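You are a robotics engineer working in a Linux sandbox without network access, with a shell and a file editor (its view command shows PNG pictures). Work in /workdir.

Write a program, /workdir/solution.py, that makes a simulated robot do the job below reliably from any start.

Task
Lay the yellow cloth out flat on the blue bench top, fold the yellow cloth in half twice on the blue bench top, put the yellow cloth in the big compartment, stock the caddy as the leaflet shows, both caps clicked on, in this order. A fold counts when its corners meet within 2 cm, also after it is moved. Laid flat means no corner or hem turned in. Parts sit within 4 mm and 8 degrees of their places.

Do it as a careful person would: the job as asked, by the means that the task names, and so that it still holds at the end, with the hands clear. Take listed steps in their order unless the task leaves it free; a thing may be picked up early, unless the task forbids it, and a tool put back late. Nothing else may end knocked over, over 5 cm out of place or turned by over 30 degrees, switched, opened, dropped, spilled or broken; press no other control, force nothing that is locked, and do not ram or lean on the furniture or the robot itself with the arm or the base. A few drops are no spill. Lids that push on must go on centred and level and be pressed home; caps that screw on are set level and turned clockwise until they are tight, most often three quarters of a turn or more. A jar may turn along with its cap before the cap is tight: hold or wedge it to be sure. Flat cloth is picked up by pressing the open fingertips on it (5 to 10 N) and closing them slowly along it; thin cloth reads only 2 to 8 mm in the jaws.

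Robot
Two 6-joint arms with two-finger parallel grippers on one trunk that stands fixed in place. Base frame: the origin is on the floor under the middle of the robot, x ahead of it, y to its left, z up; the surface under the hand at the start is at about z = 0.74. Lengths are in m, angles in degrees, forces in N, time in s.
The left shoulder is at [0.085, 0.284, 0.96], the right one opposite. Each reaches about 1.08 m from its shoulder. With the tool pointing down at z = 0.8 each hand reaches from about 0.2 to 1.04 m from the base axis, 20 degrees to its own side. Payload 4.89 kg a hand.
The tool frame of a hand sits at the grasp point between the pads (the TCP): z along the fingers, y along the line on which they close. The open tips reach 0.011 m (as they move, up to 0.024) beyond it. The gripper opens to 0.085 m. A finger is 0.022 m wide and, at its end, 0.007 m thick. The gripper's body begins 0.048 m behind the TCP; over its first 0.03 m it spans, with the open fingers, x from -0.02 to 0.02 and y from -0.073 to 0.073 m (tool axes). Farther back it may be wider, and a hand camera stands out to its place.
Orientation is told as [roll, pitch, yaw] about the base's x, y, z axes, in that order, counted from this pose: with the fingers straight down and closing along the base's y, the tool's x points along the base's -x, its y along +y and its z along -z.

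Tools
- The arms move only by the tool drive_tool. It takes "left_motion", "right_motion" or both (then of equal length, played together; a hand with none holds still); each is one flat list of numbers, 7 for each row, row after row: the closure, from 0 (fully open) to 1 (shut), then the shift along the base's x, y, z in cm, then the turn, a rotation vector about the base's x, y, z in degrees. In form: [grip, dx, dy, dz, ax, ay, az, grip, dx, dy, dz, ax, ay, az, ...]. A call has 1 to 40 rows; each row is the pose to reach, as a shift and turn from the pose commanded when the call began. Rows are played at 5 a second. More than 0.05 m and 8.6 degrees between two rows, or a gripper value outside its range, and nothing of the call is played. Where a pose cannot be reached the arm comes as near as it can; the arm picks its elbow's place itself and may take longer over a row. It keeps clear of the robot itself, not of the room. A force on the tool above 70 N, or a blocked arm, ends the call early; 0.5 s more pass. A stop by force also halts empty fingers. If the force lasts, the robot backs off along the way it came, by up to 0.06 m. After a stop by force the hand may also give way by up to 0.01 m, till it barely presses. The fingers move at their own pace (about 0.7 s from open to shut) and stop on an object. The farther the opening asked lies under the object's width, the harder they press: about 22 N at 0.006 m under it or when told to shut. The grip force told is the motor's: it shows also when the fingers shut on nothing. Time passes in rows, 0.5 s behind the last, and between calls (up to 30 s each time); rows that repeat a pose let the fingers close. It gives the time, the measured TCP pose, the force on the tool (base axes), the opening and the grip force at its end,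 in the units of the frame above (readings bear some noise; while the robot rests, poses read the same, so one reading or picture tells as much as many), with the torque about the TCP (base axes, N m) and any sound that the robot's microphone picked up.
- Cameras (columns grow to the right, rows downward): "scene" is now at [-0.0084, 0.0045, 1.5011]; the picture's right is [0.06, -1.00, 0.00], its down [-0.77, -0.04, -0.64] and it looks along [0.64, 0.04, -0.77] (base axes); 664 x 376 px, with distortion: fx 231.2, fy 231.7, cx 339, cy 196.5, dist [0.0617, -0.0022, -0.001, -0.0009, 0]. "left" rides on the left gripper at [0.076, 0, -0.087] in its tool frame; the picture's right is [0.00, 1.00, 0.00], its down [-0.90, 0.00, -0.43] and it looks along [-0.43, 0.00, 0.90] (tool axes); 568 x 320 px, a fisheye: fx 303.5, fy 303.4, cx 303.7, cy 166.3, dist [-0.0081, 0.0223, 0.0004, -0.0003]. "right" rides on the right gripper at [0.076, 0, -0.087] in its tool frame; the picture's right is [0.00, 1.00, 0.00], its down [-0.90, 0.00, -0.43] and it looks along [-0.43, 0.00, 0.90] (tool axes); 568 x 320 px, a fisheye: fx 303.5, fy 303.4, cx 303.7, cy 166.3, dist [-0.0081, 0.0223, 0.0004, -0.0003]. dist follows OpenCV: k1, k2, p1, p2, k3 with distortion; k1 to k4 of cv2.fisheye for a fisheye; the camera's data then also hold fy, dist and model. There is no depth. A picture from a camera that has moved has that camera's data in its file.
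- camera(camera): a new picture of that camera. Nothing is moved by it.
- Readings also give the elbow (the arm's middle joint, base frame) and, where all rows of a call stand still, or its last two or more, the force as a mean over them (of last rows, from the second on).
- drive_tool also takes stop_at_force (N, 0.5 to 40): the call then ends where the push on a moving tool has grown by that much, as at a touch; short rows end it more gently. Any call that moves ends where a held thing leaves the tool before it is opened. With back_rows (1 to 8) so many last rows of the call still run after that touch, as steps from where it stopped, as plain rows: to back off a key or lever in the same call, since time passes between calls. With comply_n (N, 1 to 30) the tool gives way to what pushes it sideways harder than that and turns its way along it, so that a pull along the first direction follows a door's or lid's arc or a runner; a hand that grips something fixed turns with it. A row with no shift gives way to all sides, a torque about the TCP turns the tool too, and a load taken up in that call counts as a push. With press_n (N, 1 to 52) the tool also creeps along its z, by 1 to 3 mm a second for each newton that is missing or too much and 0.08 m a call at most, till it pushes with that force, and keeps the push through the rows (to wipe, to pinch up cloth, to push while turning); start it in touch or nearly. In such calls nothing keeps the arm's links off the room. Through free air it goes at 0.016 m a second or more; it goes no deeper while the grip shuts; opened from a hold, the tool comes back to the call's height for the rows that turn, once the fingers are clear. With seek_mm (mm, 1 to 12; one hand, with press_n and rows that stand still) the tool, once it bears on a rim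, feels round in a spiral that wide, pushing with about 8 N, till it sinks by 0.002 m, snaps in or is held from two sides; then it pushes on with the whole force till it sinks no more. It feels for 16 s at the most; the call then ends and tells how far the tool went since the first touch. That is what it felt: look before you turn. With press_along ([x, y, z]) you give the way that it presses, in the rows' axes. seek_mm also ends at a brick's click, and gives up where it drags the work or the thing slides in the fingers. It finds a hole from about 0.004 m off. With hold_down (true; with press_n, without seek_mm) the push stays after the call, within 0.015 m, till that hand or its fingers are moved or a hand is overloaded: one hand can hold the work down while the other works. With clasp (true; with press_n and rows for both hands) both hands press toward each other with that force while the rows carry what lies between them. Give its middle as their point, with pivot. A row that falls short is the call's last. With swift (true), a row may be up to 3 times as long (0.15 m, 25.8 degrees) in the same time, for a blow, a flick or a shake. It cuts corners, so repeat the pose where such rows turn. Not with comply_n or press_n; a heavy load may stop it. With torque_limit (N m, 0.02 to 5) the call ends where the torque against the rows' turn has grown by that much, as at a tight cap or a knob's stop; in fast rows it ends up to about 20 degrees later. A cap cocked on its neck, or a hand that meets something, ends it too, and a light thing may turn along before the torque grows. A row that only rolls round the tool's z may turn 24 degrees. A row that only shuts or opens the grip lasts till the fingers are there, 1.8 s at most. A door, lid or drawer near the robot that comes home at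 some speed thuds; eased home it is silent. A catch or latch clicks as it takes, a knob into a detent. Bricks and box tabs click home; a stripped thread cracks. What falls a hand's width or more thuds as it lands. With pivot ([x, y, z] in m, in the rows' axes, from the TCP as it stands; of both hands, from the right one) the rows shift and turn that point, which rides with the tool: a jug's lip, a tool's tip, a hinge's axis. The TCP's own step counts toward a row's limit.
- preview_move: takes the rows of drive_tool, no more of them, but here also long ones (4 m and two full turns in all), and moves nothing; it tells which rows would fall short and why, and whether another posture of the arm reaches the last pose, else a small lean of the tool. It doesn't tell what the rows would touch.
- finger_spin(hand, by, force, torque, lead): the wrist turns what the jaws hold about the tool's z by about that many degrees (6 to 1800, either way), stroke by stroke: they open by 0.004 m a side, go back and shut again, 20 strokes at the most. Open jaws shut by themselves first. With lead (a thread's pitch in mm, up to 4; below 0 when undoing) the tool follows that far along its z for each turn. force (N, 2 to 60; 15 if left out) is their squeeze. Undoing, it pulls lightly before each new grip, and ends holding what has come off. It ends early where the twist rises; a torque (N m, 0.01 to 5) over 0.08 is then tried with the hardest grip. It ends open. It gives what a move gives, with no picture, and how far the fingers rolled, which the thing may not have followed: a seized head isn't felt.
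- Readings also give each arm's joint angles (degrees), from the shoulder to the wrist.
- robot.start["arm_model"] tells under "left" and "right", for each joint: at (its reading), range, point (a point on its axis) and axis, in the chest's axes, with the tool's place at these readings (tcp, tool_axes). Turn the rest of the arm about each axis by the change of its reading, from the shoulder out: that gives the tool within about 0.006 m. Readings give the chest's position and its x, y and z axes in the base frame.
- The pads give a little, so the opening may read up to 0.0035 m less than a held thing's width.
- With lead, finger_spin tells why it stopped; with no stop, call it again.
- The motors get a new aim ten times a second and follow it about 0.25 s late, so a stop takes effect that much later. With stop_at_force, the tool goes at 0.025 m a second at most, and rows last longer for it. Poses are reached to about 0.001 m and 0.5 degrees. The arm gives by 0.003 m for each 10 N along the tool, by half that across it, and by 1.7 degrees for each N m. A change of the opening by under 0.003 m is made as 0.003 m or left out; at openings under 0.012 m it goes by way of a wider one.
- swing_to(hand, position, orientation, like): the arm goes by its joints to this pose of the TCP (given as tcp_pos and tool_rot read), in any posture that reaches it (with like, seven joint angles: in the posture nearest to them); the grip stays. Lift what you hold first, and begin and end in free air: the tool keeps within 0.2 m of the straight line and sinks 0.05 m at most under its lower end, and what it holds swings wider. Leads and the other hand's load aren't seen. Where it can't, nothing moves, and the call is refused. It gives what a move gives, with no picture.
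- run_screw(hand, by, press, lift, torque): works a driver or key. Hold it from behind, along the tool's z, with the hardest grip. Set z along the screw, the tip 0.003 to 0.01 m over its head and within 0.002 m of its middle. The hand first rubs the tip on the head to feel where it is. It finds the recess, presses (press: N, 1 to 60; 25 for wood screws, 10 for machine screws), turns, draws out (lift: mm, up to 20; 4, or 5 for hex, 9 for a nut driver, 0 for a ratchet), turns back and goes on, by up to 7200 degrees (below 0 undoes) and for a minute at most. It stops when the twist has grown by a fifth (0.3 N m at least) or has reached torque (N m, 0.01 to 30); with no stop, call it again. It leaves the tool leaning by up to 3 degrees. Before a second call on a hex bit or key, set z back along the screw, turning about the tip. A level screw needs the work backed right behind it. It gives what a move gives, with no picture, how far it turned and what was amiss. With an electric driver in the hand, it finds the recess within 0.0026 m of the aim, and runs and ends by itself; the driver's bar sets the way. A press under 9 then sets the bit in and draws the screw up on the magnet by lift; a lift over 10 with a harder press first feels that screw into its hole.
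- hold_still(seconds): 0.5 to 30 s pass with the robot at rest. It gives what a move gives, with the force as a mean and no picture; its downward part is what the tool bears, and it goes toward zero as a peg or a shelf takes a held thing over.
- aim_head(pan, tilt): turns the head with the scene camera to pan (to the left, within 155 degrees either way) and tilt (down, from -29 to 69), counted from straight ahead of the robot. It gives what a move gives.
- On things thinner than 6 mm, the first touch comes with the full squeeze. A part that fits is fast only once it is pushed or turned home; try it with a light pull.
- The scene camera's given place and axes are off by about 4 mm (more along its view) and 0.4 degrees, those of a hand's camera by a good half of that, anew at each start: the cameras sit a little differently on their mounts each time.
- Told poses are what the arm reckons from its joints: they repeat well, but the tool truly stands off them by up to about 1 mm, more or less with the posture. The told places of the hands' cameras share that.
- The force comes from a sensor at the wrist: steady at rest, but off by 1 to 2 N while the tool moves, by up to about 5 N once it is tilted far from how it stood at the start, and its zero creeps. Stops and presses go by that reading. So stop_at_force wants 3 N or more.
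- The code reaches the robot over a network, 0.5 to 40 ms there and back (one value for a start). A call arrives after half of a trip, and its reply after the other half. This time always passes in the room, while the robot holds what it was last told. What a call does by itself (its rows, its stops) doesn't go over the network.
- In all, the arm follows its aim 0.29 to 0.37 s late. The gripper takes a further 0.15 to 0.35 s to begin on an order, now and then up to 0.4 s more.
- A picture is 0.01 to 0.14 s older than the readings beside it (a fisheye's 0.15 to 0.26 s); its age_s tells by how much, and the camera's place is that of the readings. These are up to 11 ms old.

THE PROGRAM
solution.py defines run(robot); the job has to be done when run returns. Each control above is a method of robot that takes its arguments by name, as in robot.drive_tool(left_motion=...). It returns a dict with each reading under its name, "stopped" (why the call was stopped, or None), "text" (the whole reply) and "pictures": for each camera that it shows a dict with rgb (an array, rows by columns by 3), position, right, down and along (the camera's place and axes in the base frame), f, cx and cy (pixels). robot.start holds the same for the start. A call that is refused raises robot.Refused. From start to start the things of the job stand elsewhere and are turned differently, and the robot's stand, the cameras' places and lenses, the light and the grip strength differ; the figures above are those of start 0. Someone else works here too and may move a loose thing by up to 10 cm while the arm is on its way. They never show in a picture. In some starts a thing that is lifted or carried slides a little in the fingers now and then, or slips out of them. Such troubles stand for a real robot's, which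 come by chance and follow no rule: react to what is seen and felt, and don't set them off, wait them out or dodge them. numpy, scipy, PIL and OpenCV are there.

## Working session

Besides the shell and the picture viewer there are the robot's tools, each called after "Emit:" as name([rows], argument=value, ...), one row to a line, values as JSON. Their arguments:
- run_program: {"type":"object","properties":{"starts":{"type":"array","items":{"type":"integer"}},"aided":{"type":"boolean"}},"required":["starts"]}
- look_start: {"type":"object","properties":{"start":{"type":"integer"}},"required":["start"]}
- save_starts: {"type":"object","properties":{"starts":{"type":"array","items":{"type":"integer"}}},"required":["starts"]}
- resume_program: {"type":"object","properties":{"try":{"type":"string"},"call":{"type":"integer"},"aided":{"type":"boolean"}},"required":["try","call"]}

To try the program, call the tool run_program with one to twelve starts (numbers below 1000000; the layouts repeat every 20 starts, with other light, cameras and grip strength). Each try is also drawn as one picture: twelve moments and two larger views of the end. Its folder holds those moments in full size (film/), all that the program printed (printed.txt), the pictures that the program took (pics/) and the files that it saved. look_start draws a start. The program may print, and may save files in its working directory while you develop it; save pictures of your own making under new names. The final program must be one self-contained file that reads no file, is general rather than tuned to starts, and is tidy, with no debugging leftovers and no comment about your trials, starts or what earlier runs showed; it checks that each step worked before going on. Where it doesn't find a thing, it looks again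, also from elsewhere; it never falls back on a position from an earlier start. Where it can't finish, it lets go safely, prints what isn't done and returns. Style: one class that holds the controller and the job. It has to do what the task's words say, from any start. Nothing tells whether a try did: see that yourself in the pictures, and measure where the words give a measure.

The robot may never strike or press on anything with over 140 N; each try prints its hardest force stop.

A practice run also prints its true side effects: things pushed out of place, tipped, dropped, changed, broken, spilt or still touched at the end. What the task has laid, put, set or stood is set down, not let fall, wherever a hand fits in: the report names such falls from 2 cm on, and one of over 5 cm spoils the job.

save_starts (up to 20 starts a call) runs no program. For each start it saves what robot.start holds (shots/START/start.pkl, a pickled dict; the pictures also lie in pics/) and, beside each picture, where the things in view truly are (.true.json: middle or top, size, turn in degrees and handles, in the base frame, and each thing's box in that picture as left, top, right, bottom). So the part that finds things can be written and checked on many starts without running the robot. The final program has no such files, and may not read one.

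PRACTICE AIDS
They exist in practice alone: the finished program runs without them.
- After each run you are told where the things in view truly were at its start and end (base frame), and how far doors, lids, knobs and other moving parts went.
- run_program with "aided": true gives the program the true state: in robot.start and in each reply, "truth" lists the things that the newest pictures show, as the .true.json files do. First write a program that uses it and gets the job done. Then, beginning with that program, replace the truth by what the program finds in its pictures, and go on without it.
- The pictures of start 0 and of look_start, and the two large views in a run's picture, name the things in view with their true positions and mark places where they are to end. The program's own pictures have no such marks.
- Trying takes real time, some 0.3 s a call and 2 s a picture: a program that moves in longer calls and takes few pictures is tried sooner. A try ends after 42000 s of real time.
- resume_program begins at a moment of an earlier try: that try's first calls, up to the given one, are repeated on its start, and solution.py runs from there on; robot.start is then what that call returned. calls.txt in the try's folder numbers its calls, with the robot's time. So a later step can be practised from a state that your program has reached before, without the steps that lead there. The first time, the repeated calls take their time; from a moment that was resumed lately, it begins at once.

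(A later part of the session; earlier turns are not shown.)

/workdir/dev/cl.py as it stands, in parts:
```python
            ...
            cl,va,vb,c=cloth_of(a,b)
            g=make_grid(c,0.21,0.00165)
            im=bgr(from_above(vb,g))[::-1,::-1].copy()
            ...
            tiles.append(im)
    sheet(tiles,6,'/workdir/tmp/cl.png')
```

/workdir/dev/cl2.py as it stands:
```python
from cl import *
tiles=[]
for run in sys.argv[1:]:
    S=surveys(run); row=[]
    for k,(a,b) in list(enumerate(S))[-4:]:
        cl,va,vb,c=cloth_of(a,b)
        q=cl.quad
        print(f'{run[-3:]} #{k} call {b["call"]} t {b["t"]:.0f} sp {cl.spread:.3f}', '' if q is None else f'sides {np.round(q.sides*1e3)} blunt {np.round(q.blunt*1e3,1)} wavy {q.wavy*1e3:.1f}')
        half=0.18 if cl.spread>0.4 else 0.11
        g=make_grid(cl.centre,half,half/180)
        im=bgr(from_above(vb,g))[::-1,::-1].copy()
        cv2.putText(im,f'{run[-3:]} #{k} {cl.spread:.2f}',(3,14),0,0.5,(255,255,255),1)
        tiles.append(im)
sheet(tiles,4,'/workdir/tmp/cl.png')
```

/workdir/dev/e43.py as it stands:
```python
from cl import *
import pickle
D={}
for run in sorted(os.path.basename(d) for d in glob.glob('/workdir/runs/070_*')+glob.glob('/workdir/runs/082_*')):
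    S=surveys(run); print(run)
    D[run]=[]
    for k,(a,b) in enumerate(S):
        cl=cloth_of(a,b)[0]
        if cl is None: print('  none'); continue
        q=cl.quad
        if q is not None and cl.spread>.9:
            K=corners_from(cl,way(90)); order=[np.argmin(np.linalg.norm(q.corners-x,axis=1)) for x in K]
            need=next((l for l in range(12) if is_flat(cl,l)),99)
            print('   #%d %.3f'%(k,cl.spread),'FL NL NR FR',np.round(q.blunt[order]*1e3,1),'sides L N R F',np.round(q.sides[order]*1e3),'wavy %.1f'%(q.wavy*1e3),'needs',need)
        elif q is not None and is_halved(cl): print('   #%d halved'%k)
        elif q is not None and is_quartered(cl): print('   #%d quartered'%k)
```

```bash
cd /workdir; cat > dev/e48.py <<'EOF'
import numpy as np, itertools
C={224:[[0.535, 0.093, 0.749], [0.536, 0.092, 0.751], [0.535, 0.087, 0.757], [0.537, 0.092, 0.758]],
225:[[0.641, 0.254, 0.757], [0.641, 0.256, 0.759], [0.641, 0.255, 0.761], [0.654, 0.271, 0.753]],
227:[[0.585, 0.093, 0.762], [0.584, 0.1, 0.774], [0.578, 0.097, 0.752], [0.599, 0.105, 0.75]],
229:[[0.587, 0.112, 0.75], [0.591, 0.108, 0.757], [0.589, 0.111, 0.749], [0.608, 0.103, 0.749]],
230:[[0.486, 0.196, 0.749], [0.481, 0.195, 0.751], [0.479, 0.192, 0.753], [0.476, 0.205, 0.754]],
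231:[[0.526, 0.157, 0.755], [0.531, 0.152, 0.758], [0.531, 0.154, 0.762], [0.527, 0.159, 0.749]],
232:[[0.516, 0.111, 0.749], [0.516, 0.112, 0.751], [0.518, 0.106, 0.751], [0.522, 0.106, 0.753]],
233:[[0.579, 0.258, 0.758], [0.581, 0.259, 0.749], [0.581, 0.257, 0.753], [0.581, 0.255, 0.756]],
234:[[0.575, 0.072, 0.749], [0.575, 0.07, 0.751], [0.576, 0.07, 0.756], [0.582, 0.072, 0.756]],
235:[[0.648, 0.129, 0.759], [0.644, 0.133, 0.751], [0.641, 0.132, 0.754], [0.649, 0.128, 0.756]]}
for k,c in C.items():
    c=np.array(c)
    d3=[np.linalg.norm(a-b)*1e3 for a,b in itertools.combinations(c,2)]
    d2=[np.linalg.norm((a-b)[:2])*1e3 for a,b in itertools.combinations(c,2)]
    print(k,'3D',np.round(d3,0),round(max(d3),1),'2D',round(max(d2),1))
EOF
python dev/e48.py; cd dev; sed -i "s#glob.glob('/workdir/runs/070_\*')+glob.glob('/workdir/runs/082_\*')#glob.glob('/workdir/runs/'+sys.argv[1]+'*')#; s/print(run)$/print(run,len(S))/" e43.py; python e43.py 089 2>&1 | sed 's/FL NL NR FR//; s/sides L N R F//' | tr -s ' ' | cut -c1-100
```

```text
224 3D [ 2. 10.  9.  8.  7.  5.] 10.0 2D 6.0
225 3D [ 3.  4. 22.  2. 21. 22.] 22.1 2D 21.4
227 3D [14. 13. 22. 23. 29. 23.] 28.7 2D 22.5
229 3D [ 9.  2. 23.  9. 19. 21.] 22.9 2D 22.8
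230 3D [ 5.  9. 14.  4. 12. 13.] 14.4 2D 13.5
231 3D [ 8.  9.  6.  4. 12. 14.] 14.5 2D 8.1
232 3D [2. 6. 9. 6. 9. 4.] 8.8 2D 8.5
233 3D [9. 5. 4. 4. 8. 4.] 9.3 2D 4.0
234 3D [ 3.  7. 10.  5.  9.  6.] 9.9 2D 7.3
235 3D [10.  9.  3.  4.  9.  9.] 9.8 2D 8.9
089_start224 8
 #1 0.911 [13.2 7. 7.9 24.1] [297. 297. 272. 267.] wavy 14.8 needs 99
 #2 1.031 [ 1.3 4. 1.6 12.3] [298. 305. 297. 295.] wavy 3.0 needs 5
 #3 1.008 [4.4 2.9 1.4 1.9] [289. 301. 290. 297.] wavy 10.5 needs 7
 #4 1.026 [6.4 2.4 4.7 0.4] [299. 298. 296. 299.] wavy 1.7 needs 0
 #5 halved
 #6 quartered
089_start225 20
 #8 0.963 [4.8 4.5 5.3 0.5] [291. 287. 289. 288.] wavy 3.3 needs 10
 #9 0.944 [6. 4. 2.6 3.1] [279. 283. 288. 291.] wavy 4.6 needs 99
 #10 0.951 [7. 3.5 4.6 0.4] [292. 290. 280. 285.] wavy 2.2 needs 99
 #11 0.942 [6.7 5.7 2.7 3.2] [276. 283. 290. 291.] wavy 3.9 needs 99
 #12 0.959 [1. 8.5 1.8 3.1] [289. 289. 288. 286.] wavy 2.6 needs 99
 #13 0.962 [9.8 2.1 0.8 0.9] [287. 290. 287. 289.] wavy 2.4 needs 10
 #14 0.949 [1.3 2.5 3.5 9.5] [282. 290. 283. 289.] wavy 8.7 needs 99
 #15 0.952 [ 8.1 1.3 10.4 3.4] [277. 289. 296. 288.] wavy 2.8 needs 99
 #16 0.966 [0.6 0.8 4. 9.9] [289. 289. 289. 290.] wavy 1.7 needs 9
 #17 halved
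 #18 quartered
 #19 quartered
089_start226 34
 #3 0.968 [3. 0.3 6.2 0.7] [291. 292. 289. 284.] wavy 3.3 needs 9
 #4 0.981 [1.8 2.9 3.2 0.2] [292. 287. 292. 293.] wavy 2.4 needs 4
 #5 halved
 #6 halved
 #7 halved
 #8 halved
 #9 halved
 #10 halved
 #11 halved
 #12 halved
 #17 0.926 [2.4 3.4 4.1 7.4] [273. 291. 280. 287.] wavy 4.4 needs 99
 #18 0.981 [0.1 1.7 2.3 6.5] [289. 296. 290. 291.] wavy 2.2 needs 4
 #32 0.959 [28.5 3.8 11.3 8.7] [285. 295. 292. 288.] wavy 13.3 needs 99
 #33 0.935 [13.4 1.7 11.2 5.3] [276. 294. 281. 290.] wavy 5.5 needs 99
089_start227 21
 #10 0.906 [11.1 4.8 10.8 0.5] [295. 296. 271. 260.] wavy 3.9 needs 99
 #11 0.972 [10.2 7.7 5.4 2.4] [285. 295. 291. 291.] wavy 3.4 needs 7
 #12 0.994 [11.7 4.6 5.7 6.2] [298. 292. 293. 292.] wavy 1.7 needs 8
 #13 0.999 [7. 1.3 4.4 5.8] [295. 297. 293. 291.] wavy 2.0 needs 4
 #14 0.985 [14.8 3. 5.7 7.3] [293. 293. 296. 289.] wavy 8.7 needs 10
 #15 0.995 [12.4 0.4 4.3 5.9] [294. 299. 292. 289.] wavy 4.3 needs 8
 #16 0.996 [ 0.8 2.4 4.7 14.9] [293. 294. 296. 292.] wavy 4.4 needs 7
 #17 0.987 [ 0.8 7.6 10.3 6.8] [297. 294. 287. 294.] wavy 4.7 needs 4
 #18 halved
 #19 quartered
089_start228 30
 #15 0.914 [6. 3.6 6.6 0.5] [259. 291. 284. 293.] wavy 3.1 needs 99
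 #16 0.962 [0.3 5. 7. 1.4] [283. 294. 280. 294.] wavy 8.1 needs 10
 #17 0.984 [4. 1.9 5. 0.7] [287. 292. 290. 297.] wavy 2.1 needs 3
 #18 0.956 [0.7 2.8 7.4 1.2] [283. 295. 279. 292.] wavy 5.0 needs 99
 #19 0.987 [3.8 2.1 4.8 0.4] [288. 293. 290. 297.] wavy 2.1 needs 2
 #20 0.951 [1.3 4.1 6.6 1.1] [283. 296. 276. 291.] wavy 3.7 needs 99
 #21 0.977 [3.8 0.7 6.4 0.5] [281. 290. 294. 298.] wavy 3.9 needs 10
 #22 0.953 [0.8 3.5 6.4 1. ] [282. 295. 278. 291.] wavy 3.4 needs 99
 #23 1.003 [4.2 0.4 5.2 0.6] [293. 298. 289. 297.] wavy 2.2 needs 0
 #24 halved
089_start229 8
 #3 0.958 [0.7 1.3 2.1 1.9] [283. 293. 290. 285.] wavy 2.8 needs 99
 #4 0.977 [0.6 2.1 4. 0.3] [285. 294. 291. 292.] wavy 3.5 needs 5
 #5 halved
 #6 quartered
 #7 quartered
089_start230 9
 #3 0.975 [4. 0.7 5.7 6.6] [289. 290. 293. 290.] wavy 2.4 needs 6
 #4 0.965 [2.2 0.4 0.7 6.9] [283. 294. 284. 293.] wavy 6.9 needs 9
 #5 0.992 [0.6 1.8 3. 2.4] [293. 292. 292. 294.] wavy 2.6 needs 1
 #6 halved
 #7 quartered
 #8 quartered
089_start231 14
 #4 0.940 [ 8.6 4. 3.6 10.1] [284. 291. 276. 291.] wavy 7.4 needs 99
 #5 0.972 [6.7 2.7 1.2 4.5] [295. 282. 293. 289.] wavy 2.5 needs 7
 #6 0.971 [7.1 5.1 3.1 3.5] [284. 291. 295. 290.] wavy 2.5 needs 8
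 #7 0.958 [5.2 4.2 0.6 4.2] [294. 274. 294. 289.] wavy 2.2 needs 99
 #8 0.953 [2.5 2.7 1. 6.9] [295. 291. 272. 290.] wavy 3.7 needs 99
 #9 0.973 [3.4 3.9 6.2 7.2] [285. 293. 296. 289.] wavy 3.2 needs 7
 #10 0.982 [0.5 1.2 3.5 7.4] [290. 295. 289. 293.] wavy 1.4 needs 4
 #11 halved
 #12 quartered
 #13 quartered
089_start232 8
 #3 1.001 [1.4 1.3 2.3 7.8] [294. 298. 296. 290.] wavy 2.2 needs 1
 #4 1.011 [0.2 1.9 3.1 1.3] [296. 292. 297. 297.] wavy 1.9 needs 0
 #5 halved
 #6 quartered
089_start233 8
 #4 1.001 [3. 0.9 1.9 0.5] [294. 297. 293. 292.] wavy 2.3 needs 0
 #5 halved
 #6 quartered
 #7 quartered
089_start234 6
 #2 1.004 [5.5 2.7 1.2 3.5] [297. 298. 292. 291.] wavy 2.2 needs 0
 #3 halved
 #4 quartered
 #5 quartered
089_start235 12
 #5 0.983 [ 3. 10.3 0.4 3.5] [291. 290. 293. 292.] wavy 2.7 needs 6
 #6 0.988 [ 2. 10.6 1. 3. ] [291. 295. 293. 290.] wavy 2.0 needs 7
 #7 0.980 [ 2. 5.7 2. 14. ] [292. 294. 289. 292.] wavy 5.7 needs 6
 #8 0.982 [1.7 0.9 3.9 8.6] [291. 296. 290. 290.] wavy 1.6 needs 4
 #9 halved
 #10 quartered
 #11 quartered
```

```bash
cd /workdir/dev && python cl.py 089_start226 | cut -c1-120
```

```text
226 #0 call 34 t 60 sp 0.212 
226 #1 call 62 t 134 sp 0.275 sides [ 58. 265. 111. 328.] blunt [17.5  0.7 16.1  7.3] wavy 24.3
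226 #2 call 80 t 182 sp 0.437 
226 #3 call 100 t 222 sp 0.968 sides [292. 289. 284. 291.] blunt [0.3 6.2 0.7 3. ] wavy 3.3
226 #4 call 121 t 265 sp 0.981 sides [292. 293. 292. 287.] blunt [3.2 0.2 1.8 2.9] wavy 2.4
226 #5 call 138 t 300 sp 0.498 sides [295. 147. 293. 145.] blunt [8.7 3.4 1.9 0.1] wavy 2.5
226 #6 call 149 t 341 sp 0.495 sides [294. 146. 292. 146.] blunt [12.   2.9  1.9  0.3] wavy 4.6
226 #7 call 160 t 381 sp 0.495 sides [293. 146. 292. 147.] blunt [12.   2.4  2.   0.8] wavy 4.4
226 #8 call 171 t 421 sp 0.494 sides [293. 146. 292. 147.] blunt [12.6  2.7  1.8  0.8] wavy 4.7
226 #9 call 182 t 462 sp 0.494 sides [293. 146. 291. 147.] blunt [12.8  2.8  1.8  1.2] wavy 4.6
226 #10 call 186 t 467 sp 0.494 sides [293. 146. 292. 147.] blunt [12.6  3.1  1.9  1.6] wavy 4.7
226 #11 call 207 t 510 sp 0.513 sides [156. 293. 145. 297.] blunt [ 5.5  4.4  3.4 12.3] wavy 5.6
226 #12 call 224 t 551 sp 0.456 sides [140. 293. 138. 275.] blunt [ 0.6  8.3 18.8  0.6] wavy 10.9
226 #13 call 242 t 593 sp 0.318 sides [296. 131. 262.  71.] blunt [18.3  3.1  5.5 25.3] wavy 22.3
226 #14 call 257 t 635 sp 0.295 
226 #15 call 275 t 677 sp 0.408 
226 #16 call 292 t 722 sp 0.693 
226 #17 call 313 t 768 sp 0.926 sides [280. 287. 273. 291.] blunt [4.1 7.4 2.4 3.4] wavy 4.4
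226 #18 call 333 t 806 sp 0.981 sides [290. 291. 289. 296.] blunt [2.3 6.5 0.1 1.7] wavy 2.2
226 #19 call 350 t 842 sp 0.501 sides [307. 142. 293. 150.] blunt [ 4.7 14.8 13.6  0.7] wavy 6.3
226 #20 call 354 t 847 sp 0.502 sides [307. 142. 294. 150.] blunt [ 5.  15.  13.4  0.6] wavy 6.7
226 #21 call 372 t 890 sp 0.445 sides [138. 272. 135. 298.] blunt [18.7  6.3  1.9  6.5] wavy 9.4
226 #22 call 389 t 935 sp 0.346 
226 #23 call 407 t 977 sp 0.335 
226 #24 call 422 t 1020 sp 0.358 
226 #25 call 439 t 1062 sp 0.394 sides [186. 188. 199. 219.] blunt [58.1 16.9 23.9 11.1] wavy 27.1
226 #26 call 457 t 1113 sp 0.657 
226 #27 call 474 t 1157 sp 0.813 
226 #28 call 493 t 1199 sp 0.669 sides [210. 290. 224. 245.] blunt [ 0.3  3.7 10.2  6.1] wavy 5.4
226 #29 call 511 t 1246 sp 0.732 sides [293. 249. 258. 214.] blunt [10.6 11.9  6.9  4.1] wavy 5.8
226 #30 call 532 t 1292 sp 0.866 sides [269. 283. 248. 298.] blunt [9.7 6.3 6.3 5.3] wavy 17.7
226 #31 call 550 t 1339 sp 0.854 sides [299. 287. 249. 258.] blunt [14.6 11.4  7.3  2.2] wavy 4.5
226 #32 call 571 t 1384 sp 0.959 sides [295. 292. 288. 285.] blunt [ 3.8 11.3  8.7 28.5] wavy 13.3
226 #33 call 591 t 1423 sp 0.935 sides [281. 290. 276. 294.] blunt [11.2  5.3 13.4  1.7] wavy 5.5
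```

View /workdir/tmp/cl.png

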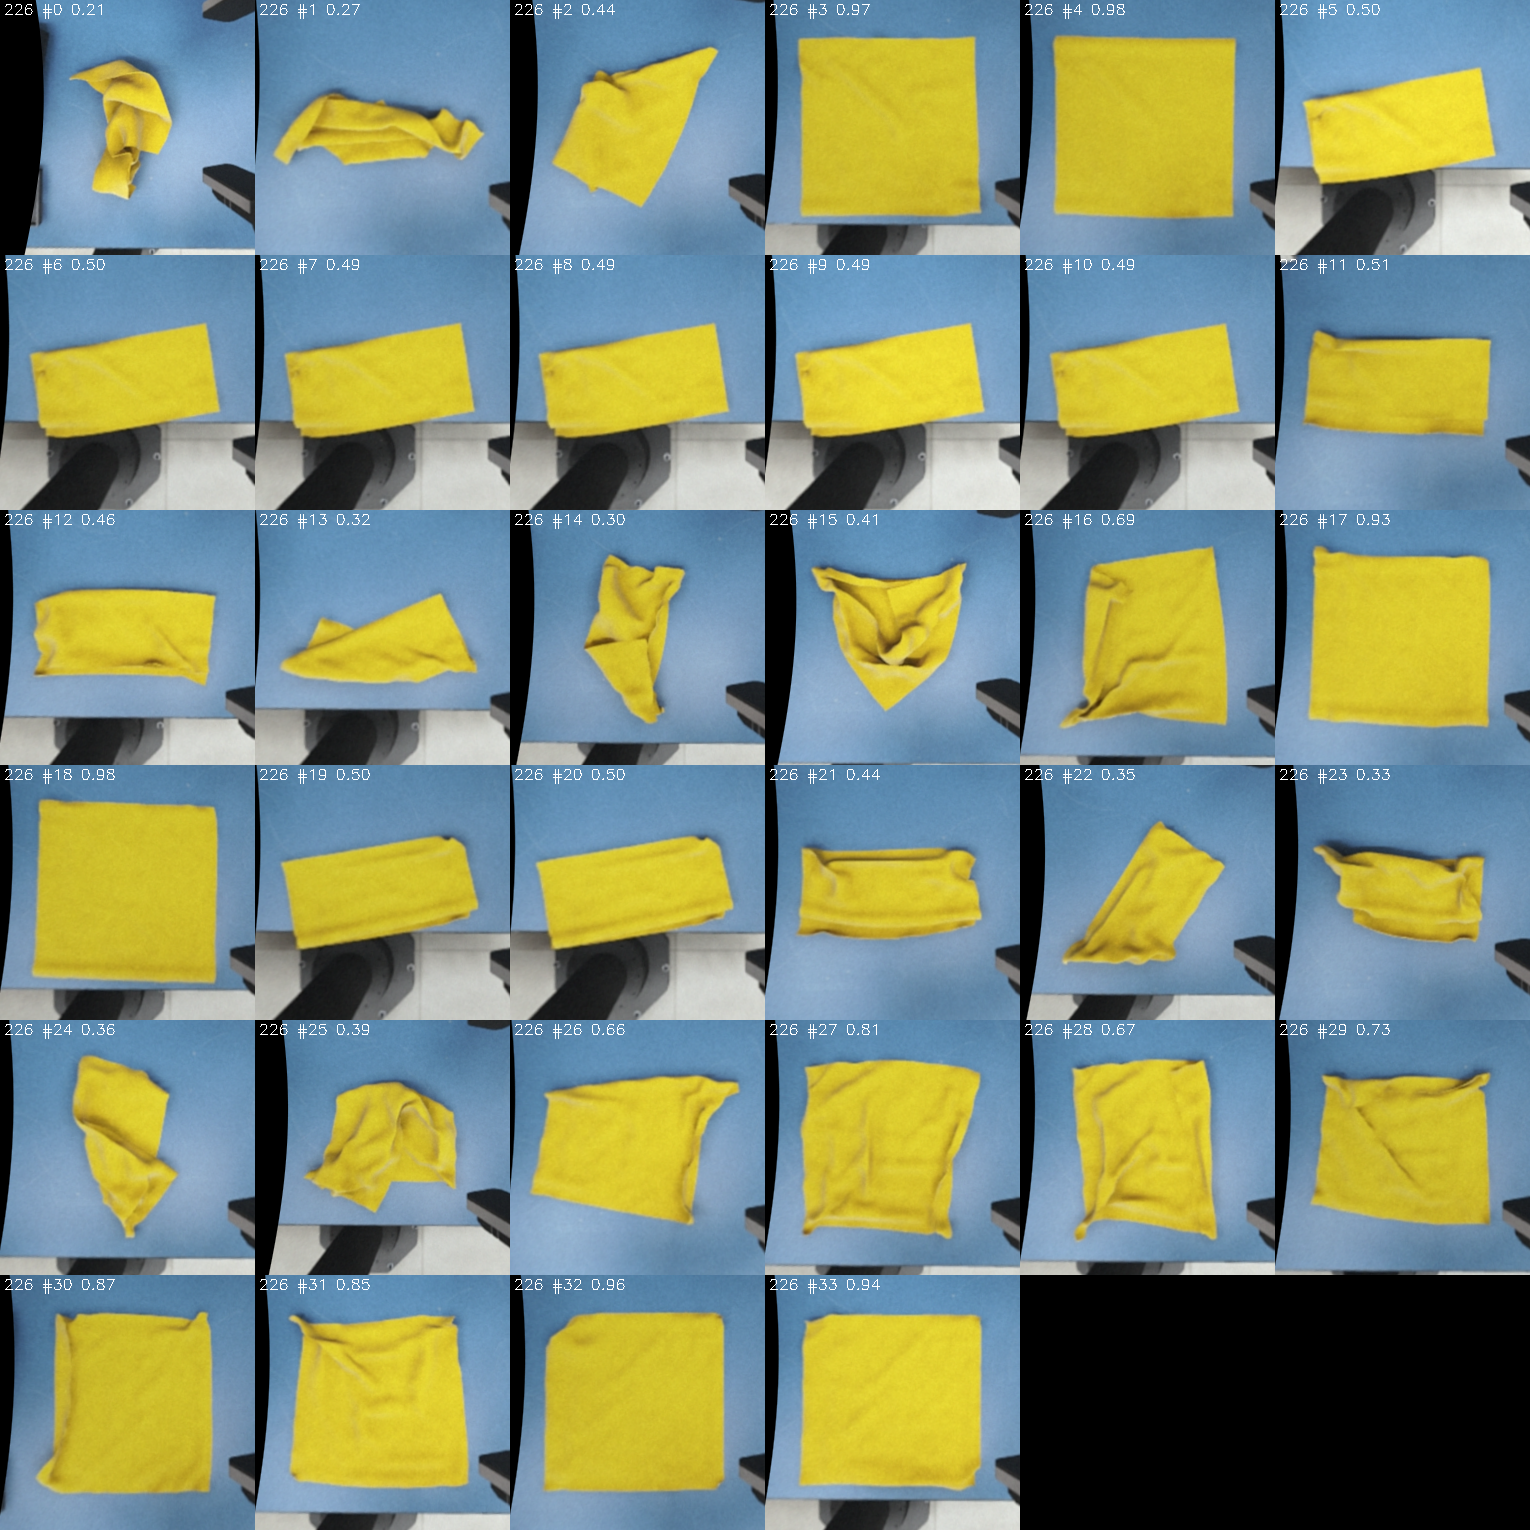

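```bash
cd /workdir && sed -n '138,162p' runs/089_start226/calls.txt | cut -c1-150; echo; sed -n '132,153p' runs/082_start223/calls.txt | cut -c1-100 | tr '\n' ';'; cd dev;  python cl.py 089_start228 | cut -c1-120 | tail -16
```

```text
138 300.4 s camera
139 306.6 s drive_tool
140 311.9 s drive_tool
141 320.5 s drive_tool
142 321.6 s drive_tool
143 324.1 s drive_tool
144 330.1 s drive_tool
145 332.8 s drive_tool
146 338.1 s drive_tool
147 338.1 s camera
148 340.6 s drive_tool
149 340.7 s camera
150 346.9 s drive_tool
151 352.1 s drive_tool
152 360.8 s drive_tool
153 361.9 s drive_tool
154 364.4 s drive_tool
155 370.4 s drive_tool
156 373.1 s drive_tool
157 378.4 s drive_tool
158 378.4 s camera
159 380.9 s drive_tool
160 381.0 s camera
161 387.2 s drive_tool
162 392.5 s drive_tool

132 280.5 s camera;133 286.7 s drive_tool;134 291.9 s drive_tool;135 300.0 s drive_tool;136 302.4 s drive_tool;137 304.5 s drive_tool;138 307.9 s drive_tool;139 309.0 s drive_tool;140 310.2 s drive_tool;141 319.3 s drive_tool;142 321.2 s drive_tool;143 327.0 s drive_tool;144 327.1 s camera;145 327.1 s camera;146 328.8 s drive_tool;147 330.9 s drive_tool;148 332.9 s drive_tool;149 339.2 s drive_tool;150 339.2 s camera;151 341.1 s drive_tool;152 341.1 s camera;153 347.7 s drive_tool;228 #14 call 270 t 631 sp 0.762 sides [293. 231. 242. 265.] blunt [5.7 6.6 3.6 1.2] wavy 4.1
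228 #15 call 290 t 673 sp 0.914 sides [284. 293. 259. 291.] blunt [6.6 0.5 6.  3.6] wavy 3.1
228 #16 call 311 t 717 sp 0.962 sides [280. 294. 283. 294.] blunt [7.  1.4 0.3 5. ] wavy 8.1
228 #17 call 331 t 758 sp 0.984 sides [290. 297. 287. 292.] blunt [5.  0.7 4.  1.9] wavy 2.1
228 #18 call 352 t 800 sp 0.956 sides [279. 292. 283. 295.] blunt [7.4 1.2 0.7 2.8] wavy 5.0
228 #19 call 372 t 840 sp 0.987 sides [290. 297. 288. 293.] blunt [4.8 0.4 3.8 2.1] wavy 2.1
228 #20 call 393 t 883 sp 0.951 sides [276. 291. 283. 296.] blunt [6.6 1.1 1.3 4.1] wavy 3.7
228 #21 call 413 t 923 sp 0.977 sides [294. 298. 281. 290.] blunt [6.4 0.5 3.8 0.7] wavy 3.9
228 #22 call 434 t 964 sp 0.953 sides [278. 291. 282. 295.] blunt [6.4 1.  0.8 3.5] wavy 3.4
228 #23 call 454 t 1004 sp 1.003 sides [289. 297. 293. 298.] blunt [5.2 0.6 4.2 0.4] wavy 2.2
228 #24 call 471 t 1037 sp 0.515 sides [311. 147. 302. 149.] blunt [13.5  4.1 11.3 11.4] wavy 5.2
228 #25 call 492 t 1100 sp 0.268 sides [161. 149. 150. 149.] blunt [ 0.7 11.1  8.5  2.5] wavy 9.1
228 #26 call 496 t 1104 sp 0.267 sides [161. 149. 150. 149.] blunt [ 0.9 10.7  8.5  2.2] wavy 8.5
228 #27 call 529 t 1197 sp 0.132 
228 #28 call 546 t 1237 sp 0.160 sides [129.  84. 141. 116.] blunt [ 4.9  1.4 12.1  1.2] wavy 30.5
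228 #29 call 567 t 1280 sp 0.136 sides [129.  65. 158. 103.] blunt [ 6.1  0.5  7.4 20.6] wavy 14.7
```

View /workdir/tmp/cl.png

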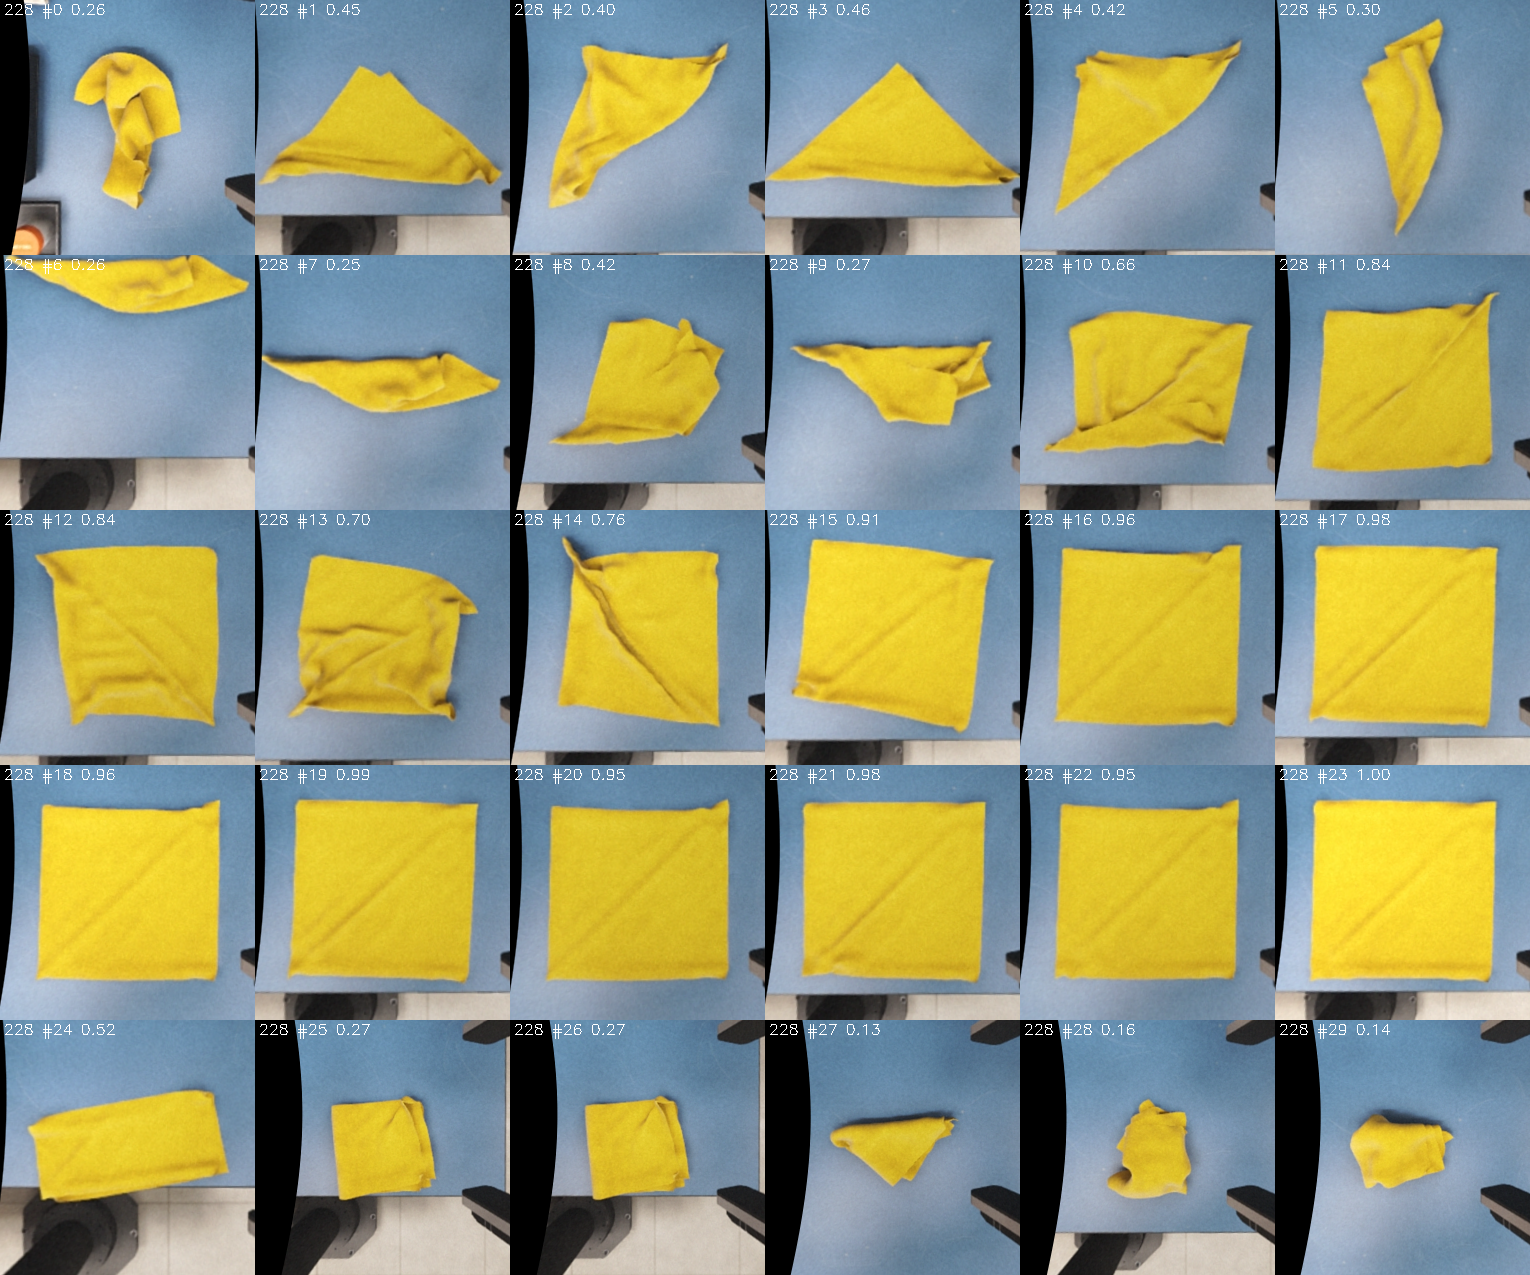

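```bash
cd /workdir/dev && sed -i 's/sheet(tiles,6,/sheet(tiles,8,/; s/g=make_grid(c,0.21,0.00165)/g=make_grid(c+[.01,0],0.2,0.002)/' cl.py && python cl.py 089_start225 089_start227 > /dev/null
```

```text
(no output)
```

View /workdir/tmp/cl.png

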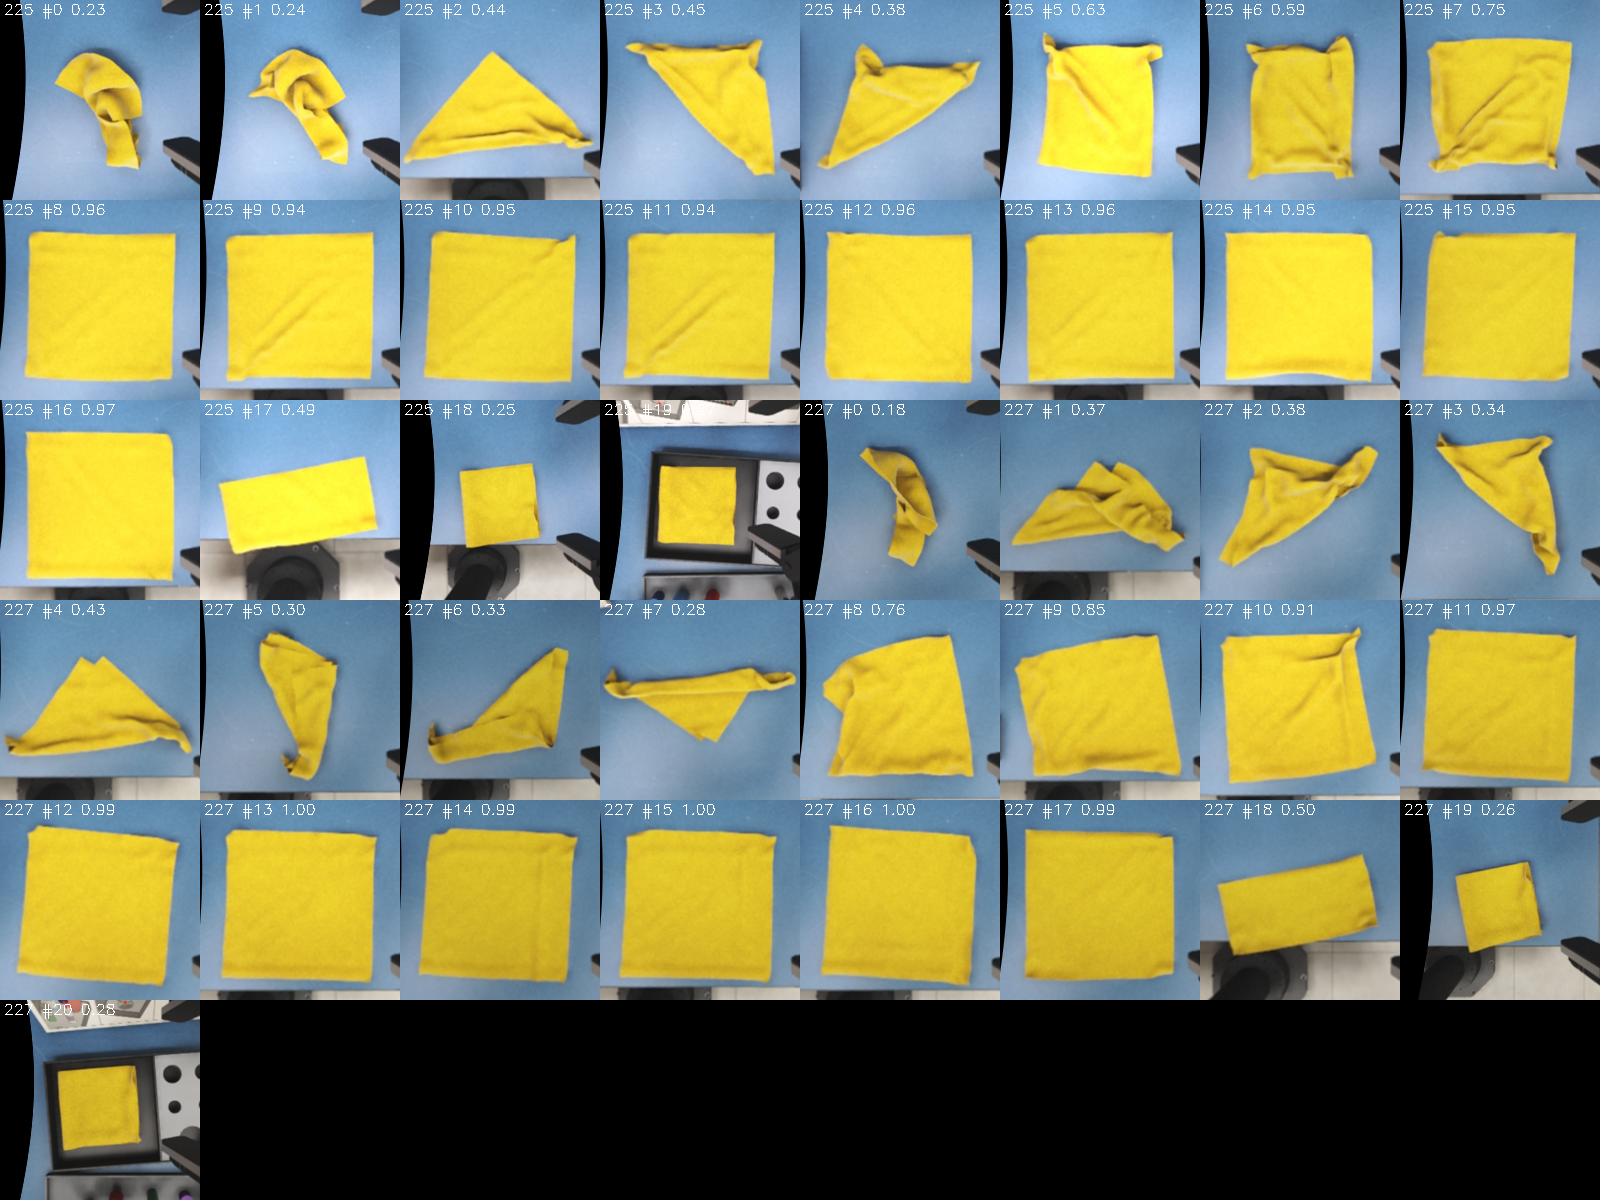

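```bash
cd /workdir && cat > dev/e49.py <<'EOF'
import glob,re,os
for run in sorted(os.path.basename(d) for k in ('051','062','064','065') for d in glob.glob(f'/workdir/runs/{k}_*')):
    L=[l for l in open(f'/workdir/runs/{run}/log.txt') if l.startswith('  > ')]; s=f'{run[9:]}/{int(run[9:])%20:<2} '; n=0
    for l in L:
        if 'fold_once' in l: break
        m=re.search(r'survey_cloth -> ([\d.]+)',l)
        if m:
            sp=float(m[1]); s+=f' <{sp*100:.0f}>' if n==0 else ''
            if sp>.72: n+=1
        m=re.search(r'choose_hold -> (c\d\+\d+)\S* (c\d\+\d+)',l)
        if m and n==0: s+=f' {m[1]},{m[2]}'
        m=re.search(r'pinch -> (\w+) ([\d.]+) ([\d.]+)',l)
        if m and n==0: s+=f' g{float(m[2]):.0f}{float(m[3]):.0f}' if m[1]=='True' else ' miss'
        m=re.search(r'pull_taut -> 0\.(\d\d)',l)
        if m and n==0: s+=f' t{m[1]}'
        if 'shake_out' in l and n==0: s+=' SHAKE'
    print(s[:230],'+%d'%n)
EOF
python dev/e49.py; grep -n "pinch ->\|survey_cloth ->\|shake" runs/081_start201/log.txt | cut -c1-120; cd dev; python cl2.py 089_start229 089_start225 089_start227 089_start230 >/dev/null
```

```text
104/4   <20> c2+37,c1+26 g22 t24 <87> +2
105/5   <24> c2+29,c0+28 g34 t32 <44> c2+37,c1+24 g113 t20 <43> c1+7,c0+32 g22 t20 <97> +3
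106/6   <21> c2+46,c0+30 g33 t30 <39> c2+28,c1+23 g33 t19 <43> c1+21,c0+31 g44 t20 <41> c2+25,c1+2 g54 t21 <36> g852 SHAKE <34> c1+29,c0+33 g43 t18 <69> c3+23,c2+32 g26 t23 <86> +2
107/7   <18> c2+30,c0+25 g24 t26 <42> c2+23,c1+30 g33 t21 <40> c0+27,c1+29 g32 t21 <82> +4
108/8   <26> c2+40,c3+30 g43 t17 <50> c0+28,c3+22 g33 t21 <79> +6
109/9   <26> c2+30,c0+30 g34 t25 <42> c2+21,c3+31 g32 t20 <85> +6
110/10  <25> c2+30,c0+30 g34 t30 <41> c2+34,c1+21 g33 t21 <80> +5
111/11  <28> c0+51,c3+29 g73 t14 <28> c0+27,c2+23 g43 t25 <41> c0+32,c3+29 g42 t17 <55> c2+30,c3+36 g33 t21 <81> +4
112/12  <24> c2+23,c0+28 g34 t30 <45> c2+43,c1+5 g32 t20 <96> +3
117/17  <24> c2+32,c3+30 g22 t22 <79> +23
118/18  <19> c2+35,c0+27 g23 t28 <39> c2+24,c1+10 g22 t21 <82> +3
121/1   <20> g855 SHAKE <30> c0+45,c2+31 g43 t26 <43> c0+30,c1+28 g42 t16 <69> c2+35,c1+33 miss <72> c3+79,c0+51 g102 t24 <76> +2
120/0   <18> c2+27,c0+24 g34 t25 <28> c1+37,c0+31 g32 t19 <79> +2
122/2   <21> c1+84,c0+29 g44 t20 <41> c2+34,c1+28 g42 t15 <72> c0+35,c1+40 miss <79> +3
123/3   <19> c2+32,c0+44 g34 t18 <34> c2+40,c1+29 g22 t29 <48> c0+31,c1+28 g32 t22 <86> +3
124/4   <20> c2+38,c1+26 g22 t26 <92> +2
132/12  <24> c2+22,c0+29 g44 t29 <47> c2+27,c1+18 g22 t23 <101> +1
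133/13  <21> c2+25,c0+30 g24 t30 <42> c1+5,c0+29 g34 t20 <46> c1+17,c2+28 g33 t22 <40> c0+33,c3+25 g59 t21 <58> c0+41,c2+24 g43 t26 <43> c1+30,c2+57 g22 t19 <97> +5
134/14  <18> c2+27,c1+19 g32 t15 <52> c1+10,c3+27 g24 t29 <57> c2+33,c3+30 g24 t18 <73> +6
135/15  <24> c2+29,c0+62 g26 t20 <33> c3+65,c0+32 g34 t22 <75> +3
136/16  <20> c2+29,c3+30 g22 t23 <89> +8
137/17  <24> c2+29,c1+30 g32 t25 <84> +2
139/19  <26> c2+31,c3+30 g42 t21 <86> +3
141/1   <20> g852 SHAKE <39> c0+27,c2+22 g410 t24 <42> c0+25,c3+27 g33 t22 <30> c0+30,c3+41 g24 t21 <69> c0+32,c3+33 g22 t22 <98> +2
160/0   <18> c2+32,c0+26 g33 t25 <38> c2+30,c1+29 g32 t24 <84> +5
161/1   <20> g853 SHAKE <39> c0+28,c2+19 g43 t26 <41> c0+27,c1+29 g42 t21 <71> c2+33,c1+34 g22 t22 <94> +11
163/3   <18> c2+35,c0+30 g34 t19 <25> c2+55,c0+32 g24 t26 <46> c2+34,c1+17 g33 t23 <92> +11
165/5   <24> c2+26,c1+20 g33 t17 <24> c2+29,c3+10 g24 t22 <23> c2+27,c0+33 g34 t27 <27> g853 SHAKE <33> c3+27,c2+29 g24 t21 <72> c1+31,c2+32 g23 t20 <82> +4
166/6   <22> c2+45,c0+29 g33 t22 <27> c2+29,c3+32 g33 t20 <67> c3+29,c0+29 g33 t22 <86> +3
167/7   <18> c2+30,c0+28 g24 t27 <42> c3+28,c0+32 g23 t20 <58> c3+28,c2+30 g22 t23 <98> +3
168/8   <26> c2+40,c3+29 g42 t19 <68> c1+33,c0+29 g13 t24 <92> +3
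169/9   <26> c2+31,c0+27 g28 t24 <42> c3+29,c0+41 g210 t20 <71> c2+30,c1+17 g32 t21 <86> +3
170/10  <26> c2+30,c3+31 g22 t22 <74> +4
171/11  <28> c0+49,c3+28 g62 t15 <30> c2+33,c3+25 g22 t22 <77> +7
178/18  <18> c2+50,c3+30 g43 t14 <58> c1+30,c0+112 g32 t12 <64> c2+32,c1+36 g22 t22 <99> +1
179/19  <26> c2+31,c3+29 g32 t24 <80> +2
181/1   <20> c2+23,c0+39 g34 t26 <33> c2+26,c3+18 g32 t18 <52> c2+25,c1+30 g44 t22 <68> c3+31,c0+25 g22 t23 <91> +4
182/2   <21> c2+71,c0+29 g33 t24 <42> c2+18,c1+28 g32 t14 <82> +4
183/3   <18> c2+39,c1+39 g32 t13 <55> c1+31,c0+30 g24 t22 <91> +3
184/4   <20> c2+36,c1+26 g23 t24 <91> +2
187/7   <18> c2+27,c0+26 g24 t27 <40> c2+24,c3+29 g23 t22 <90> +3
188/8   <26> c2+38,c3+29 g42 t19 <67> c1+28,c0+30 g32 t20 <74> +3
189/9   <26> c2+28,c0+31 g35 t25 <40> c3+30,c0+62 g24 t19 <57> c2+31,c1+41 g33 t16 <66> c3+33,c2+42 g82 t23 <99> +4
191/11  <28> c0+52,c3+32 g62 t14 <30> c2+30,c3+28 g34 t21 <79> +3
192/12  <24> c2+24,c0+27 g33 t33 <50> c3+28,c0+32 g28 t18 <72> c3+31,c2+22 g34 t21 <79> +3
194/14  <18> c2+26,c1+19 g42 t24 <79> +3
195/15  <24> c2+30,c0+36 g35 t28 <42> c2+57,c0+28 g39 t29 <43> c3+22,c0+28 g23 t22 <82> +8
197/17  <24> c2+32,c3+30 g33 t24 <82> +4
16:  > survey_cloth -> 0.24 [160 163 147 118] wavy 24.6 blunt 14.3 | [31 16 23 35 37 9] z[16 22 2 1] open 0.25
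23:  > pinch -> True 3.6 3.1
37:  > survey_cloth -> 0.20 [137 123 119 163] wavy 11.3 blunt 13.0 | [27 133 109 125 101 24] z[13 32 1 1] open 0.20
38:#67 t416.5 park<shake_out L[0.4196 0.5999 1.0499][-0 -0 -0] F[0.1 0.3 0.4] T[-0.04 0.01 0.01] g85.1/0 
39:#68 t420.5 pinch<shake_out R[0.5718 -0.2842 0.8149][-0 0 0] F[0.9 0.0 0.9] T[-0.01 0.14 0.02] g26.3/0 
40:#69 t421.5 pinch<shake_out R[0.5721 -0.2841 0.7793][-0 0 0] F[0.3 0.3 1.1] T[-0.04 0.07 0.03] g26.3/0 
41:#70 t422.7 pinch<shake_out R[0.5721 -0.2839 0.7711][-0 0 0] F[-1.5 0.1 9.1] T[0.08 -0.06 0.02] g26.3/0 
42:#71 t425.3 pinch<shake_out R[0.5724 -0.2847 0.7695][-0 0 0] F[-0.6 -0.9 7.7] T[0.00 0.08 0.00] g1.7/30 
43:#72 t426.5 pinch<shake_out R[0.5715 -0.2846 0.7917][-0 0 0] F[0.6 0.2 0.2] T[-0.01 0.11 -0.02] g1.7/29 
44:  > pinch -> True 85.1 1.7
45:#73 t430.1 shake_out<lay_flat R[0.5718 -0.2852 1.2236][-0 0 -0] F[0.8 0.5 -0.3] T[-0.06 0.11 -0.02] g1.7/30 
46:#74 t432.1 lay_down<shake_out R[0.7596 -0.2996 1.1935][0 0 -0] F[0.3 0.1 -0.1] T[0.00 0.04 -0.01] g1.7/30 
47:#75 t439.0 lay_down<shake_out R[0.3391 -0.2994 0.7733][-0 0 -0] F[1.5 0.4 1.3] T[-0.02 0.18 -0.02] g1.7/30 
51:  > shake_out -> None
56:  > survey_cloth -> 0.37 | [160 62 198 103 209 203] z[17 2 1 6] open 0.37
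63:  > pinch -> True 2.5 3.6
77:  > survey_cloth -> 0.41 | [167 47 231 123 223 229] z[2 2 2 4] open 0.43
```

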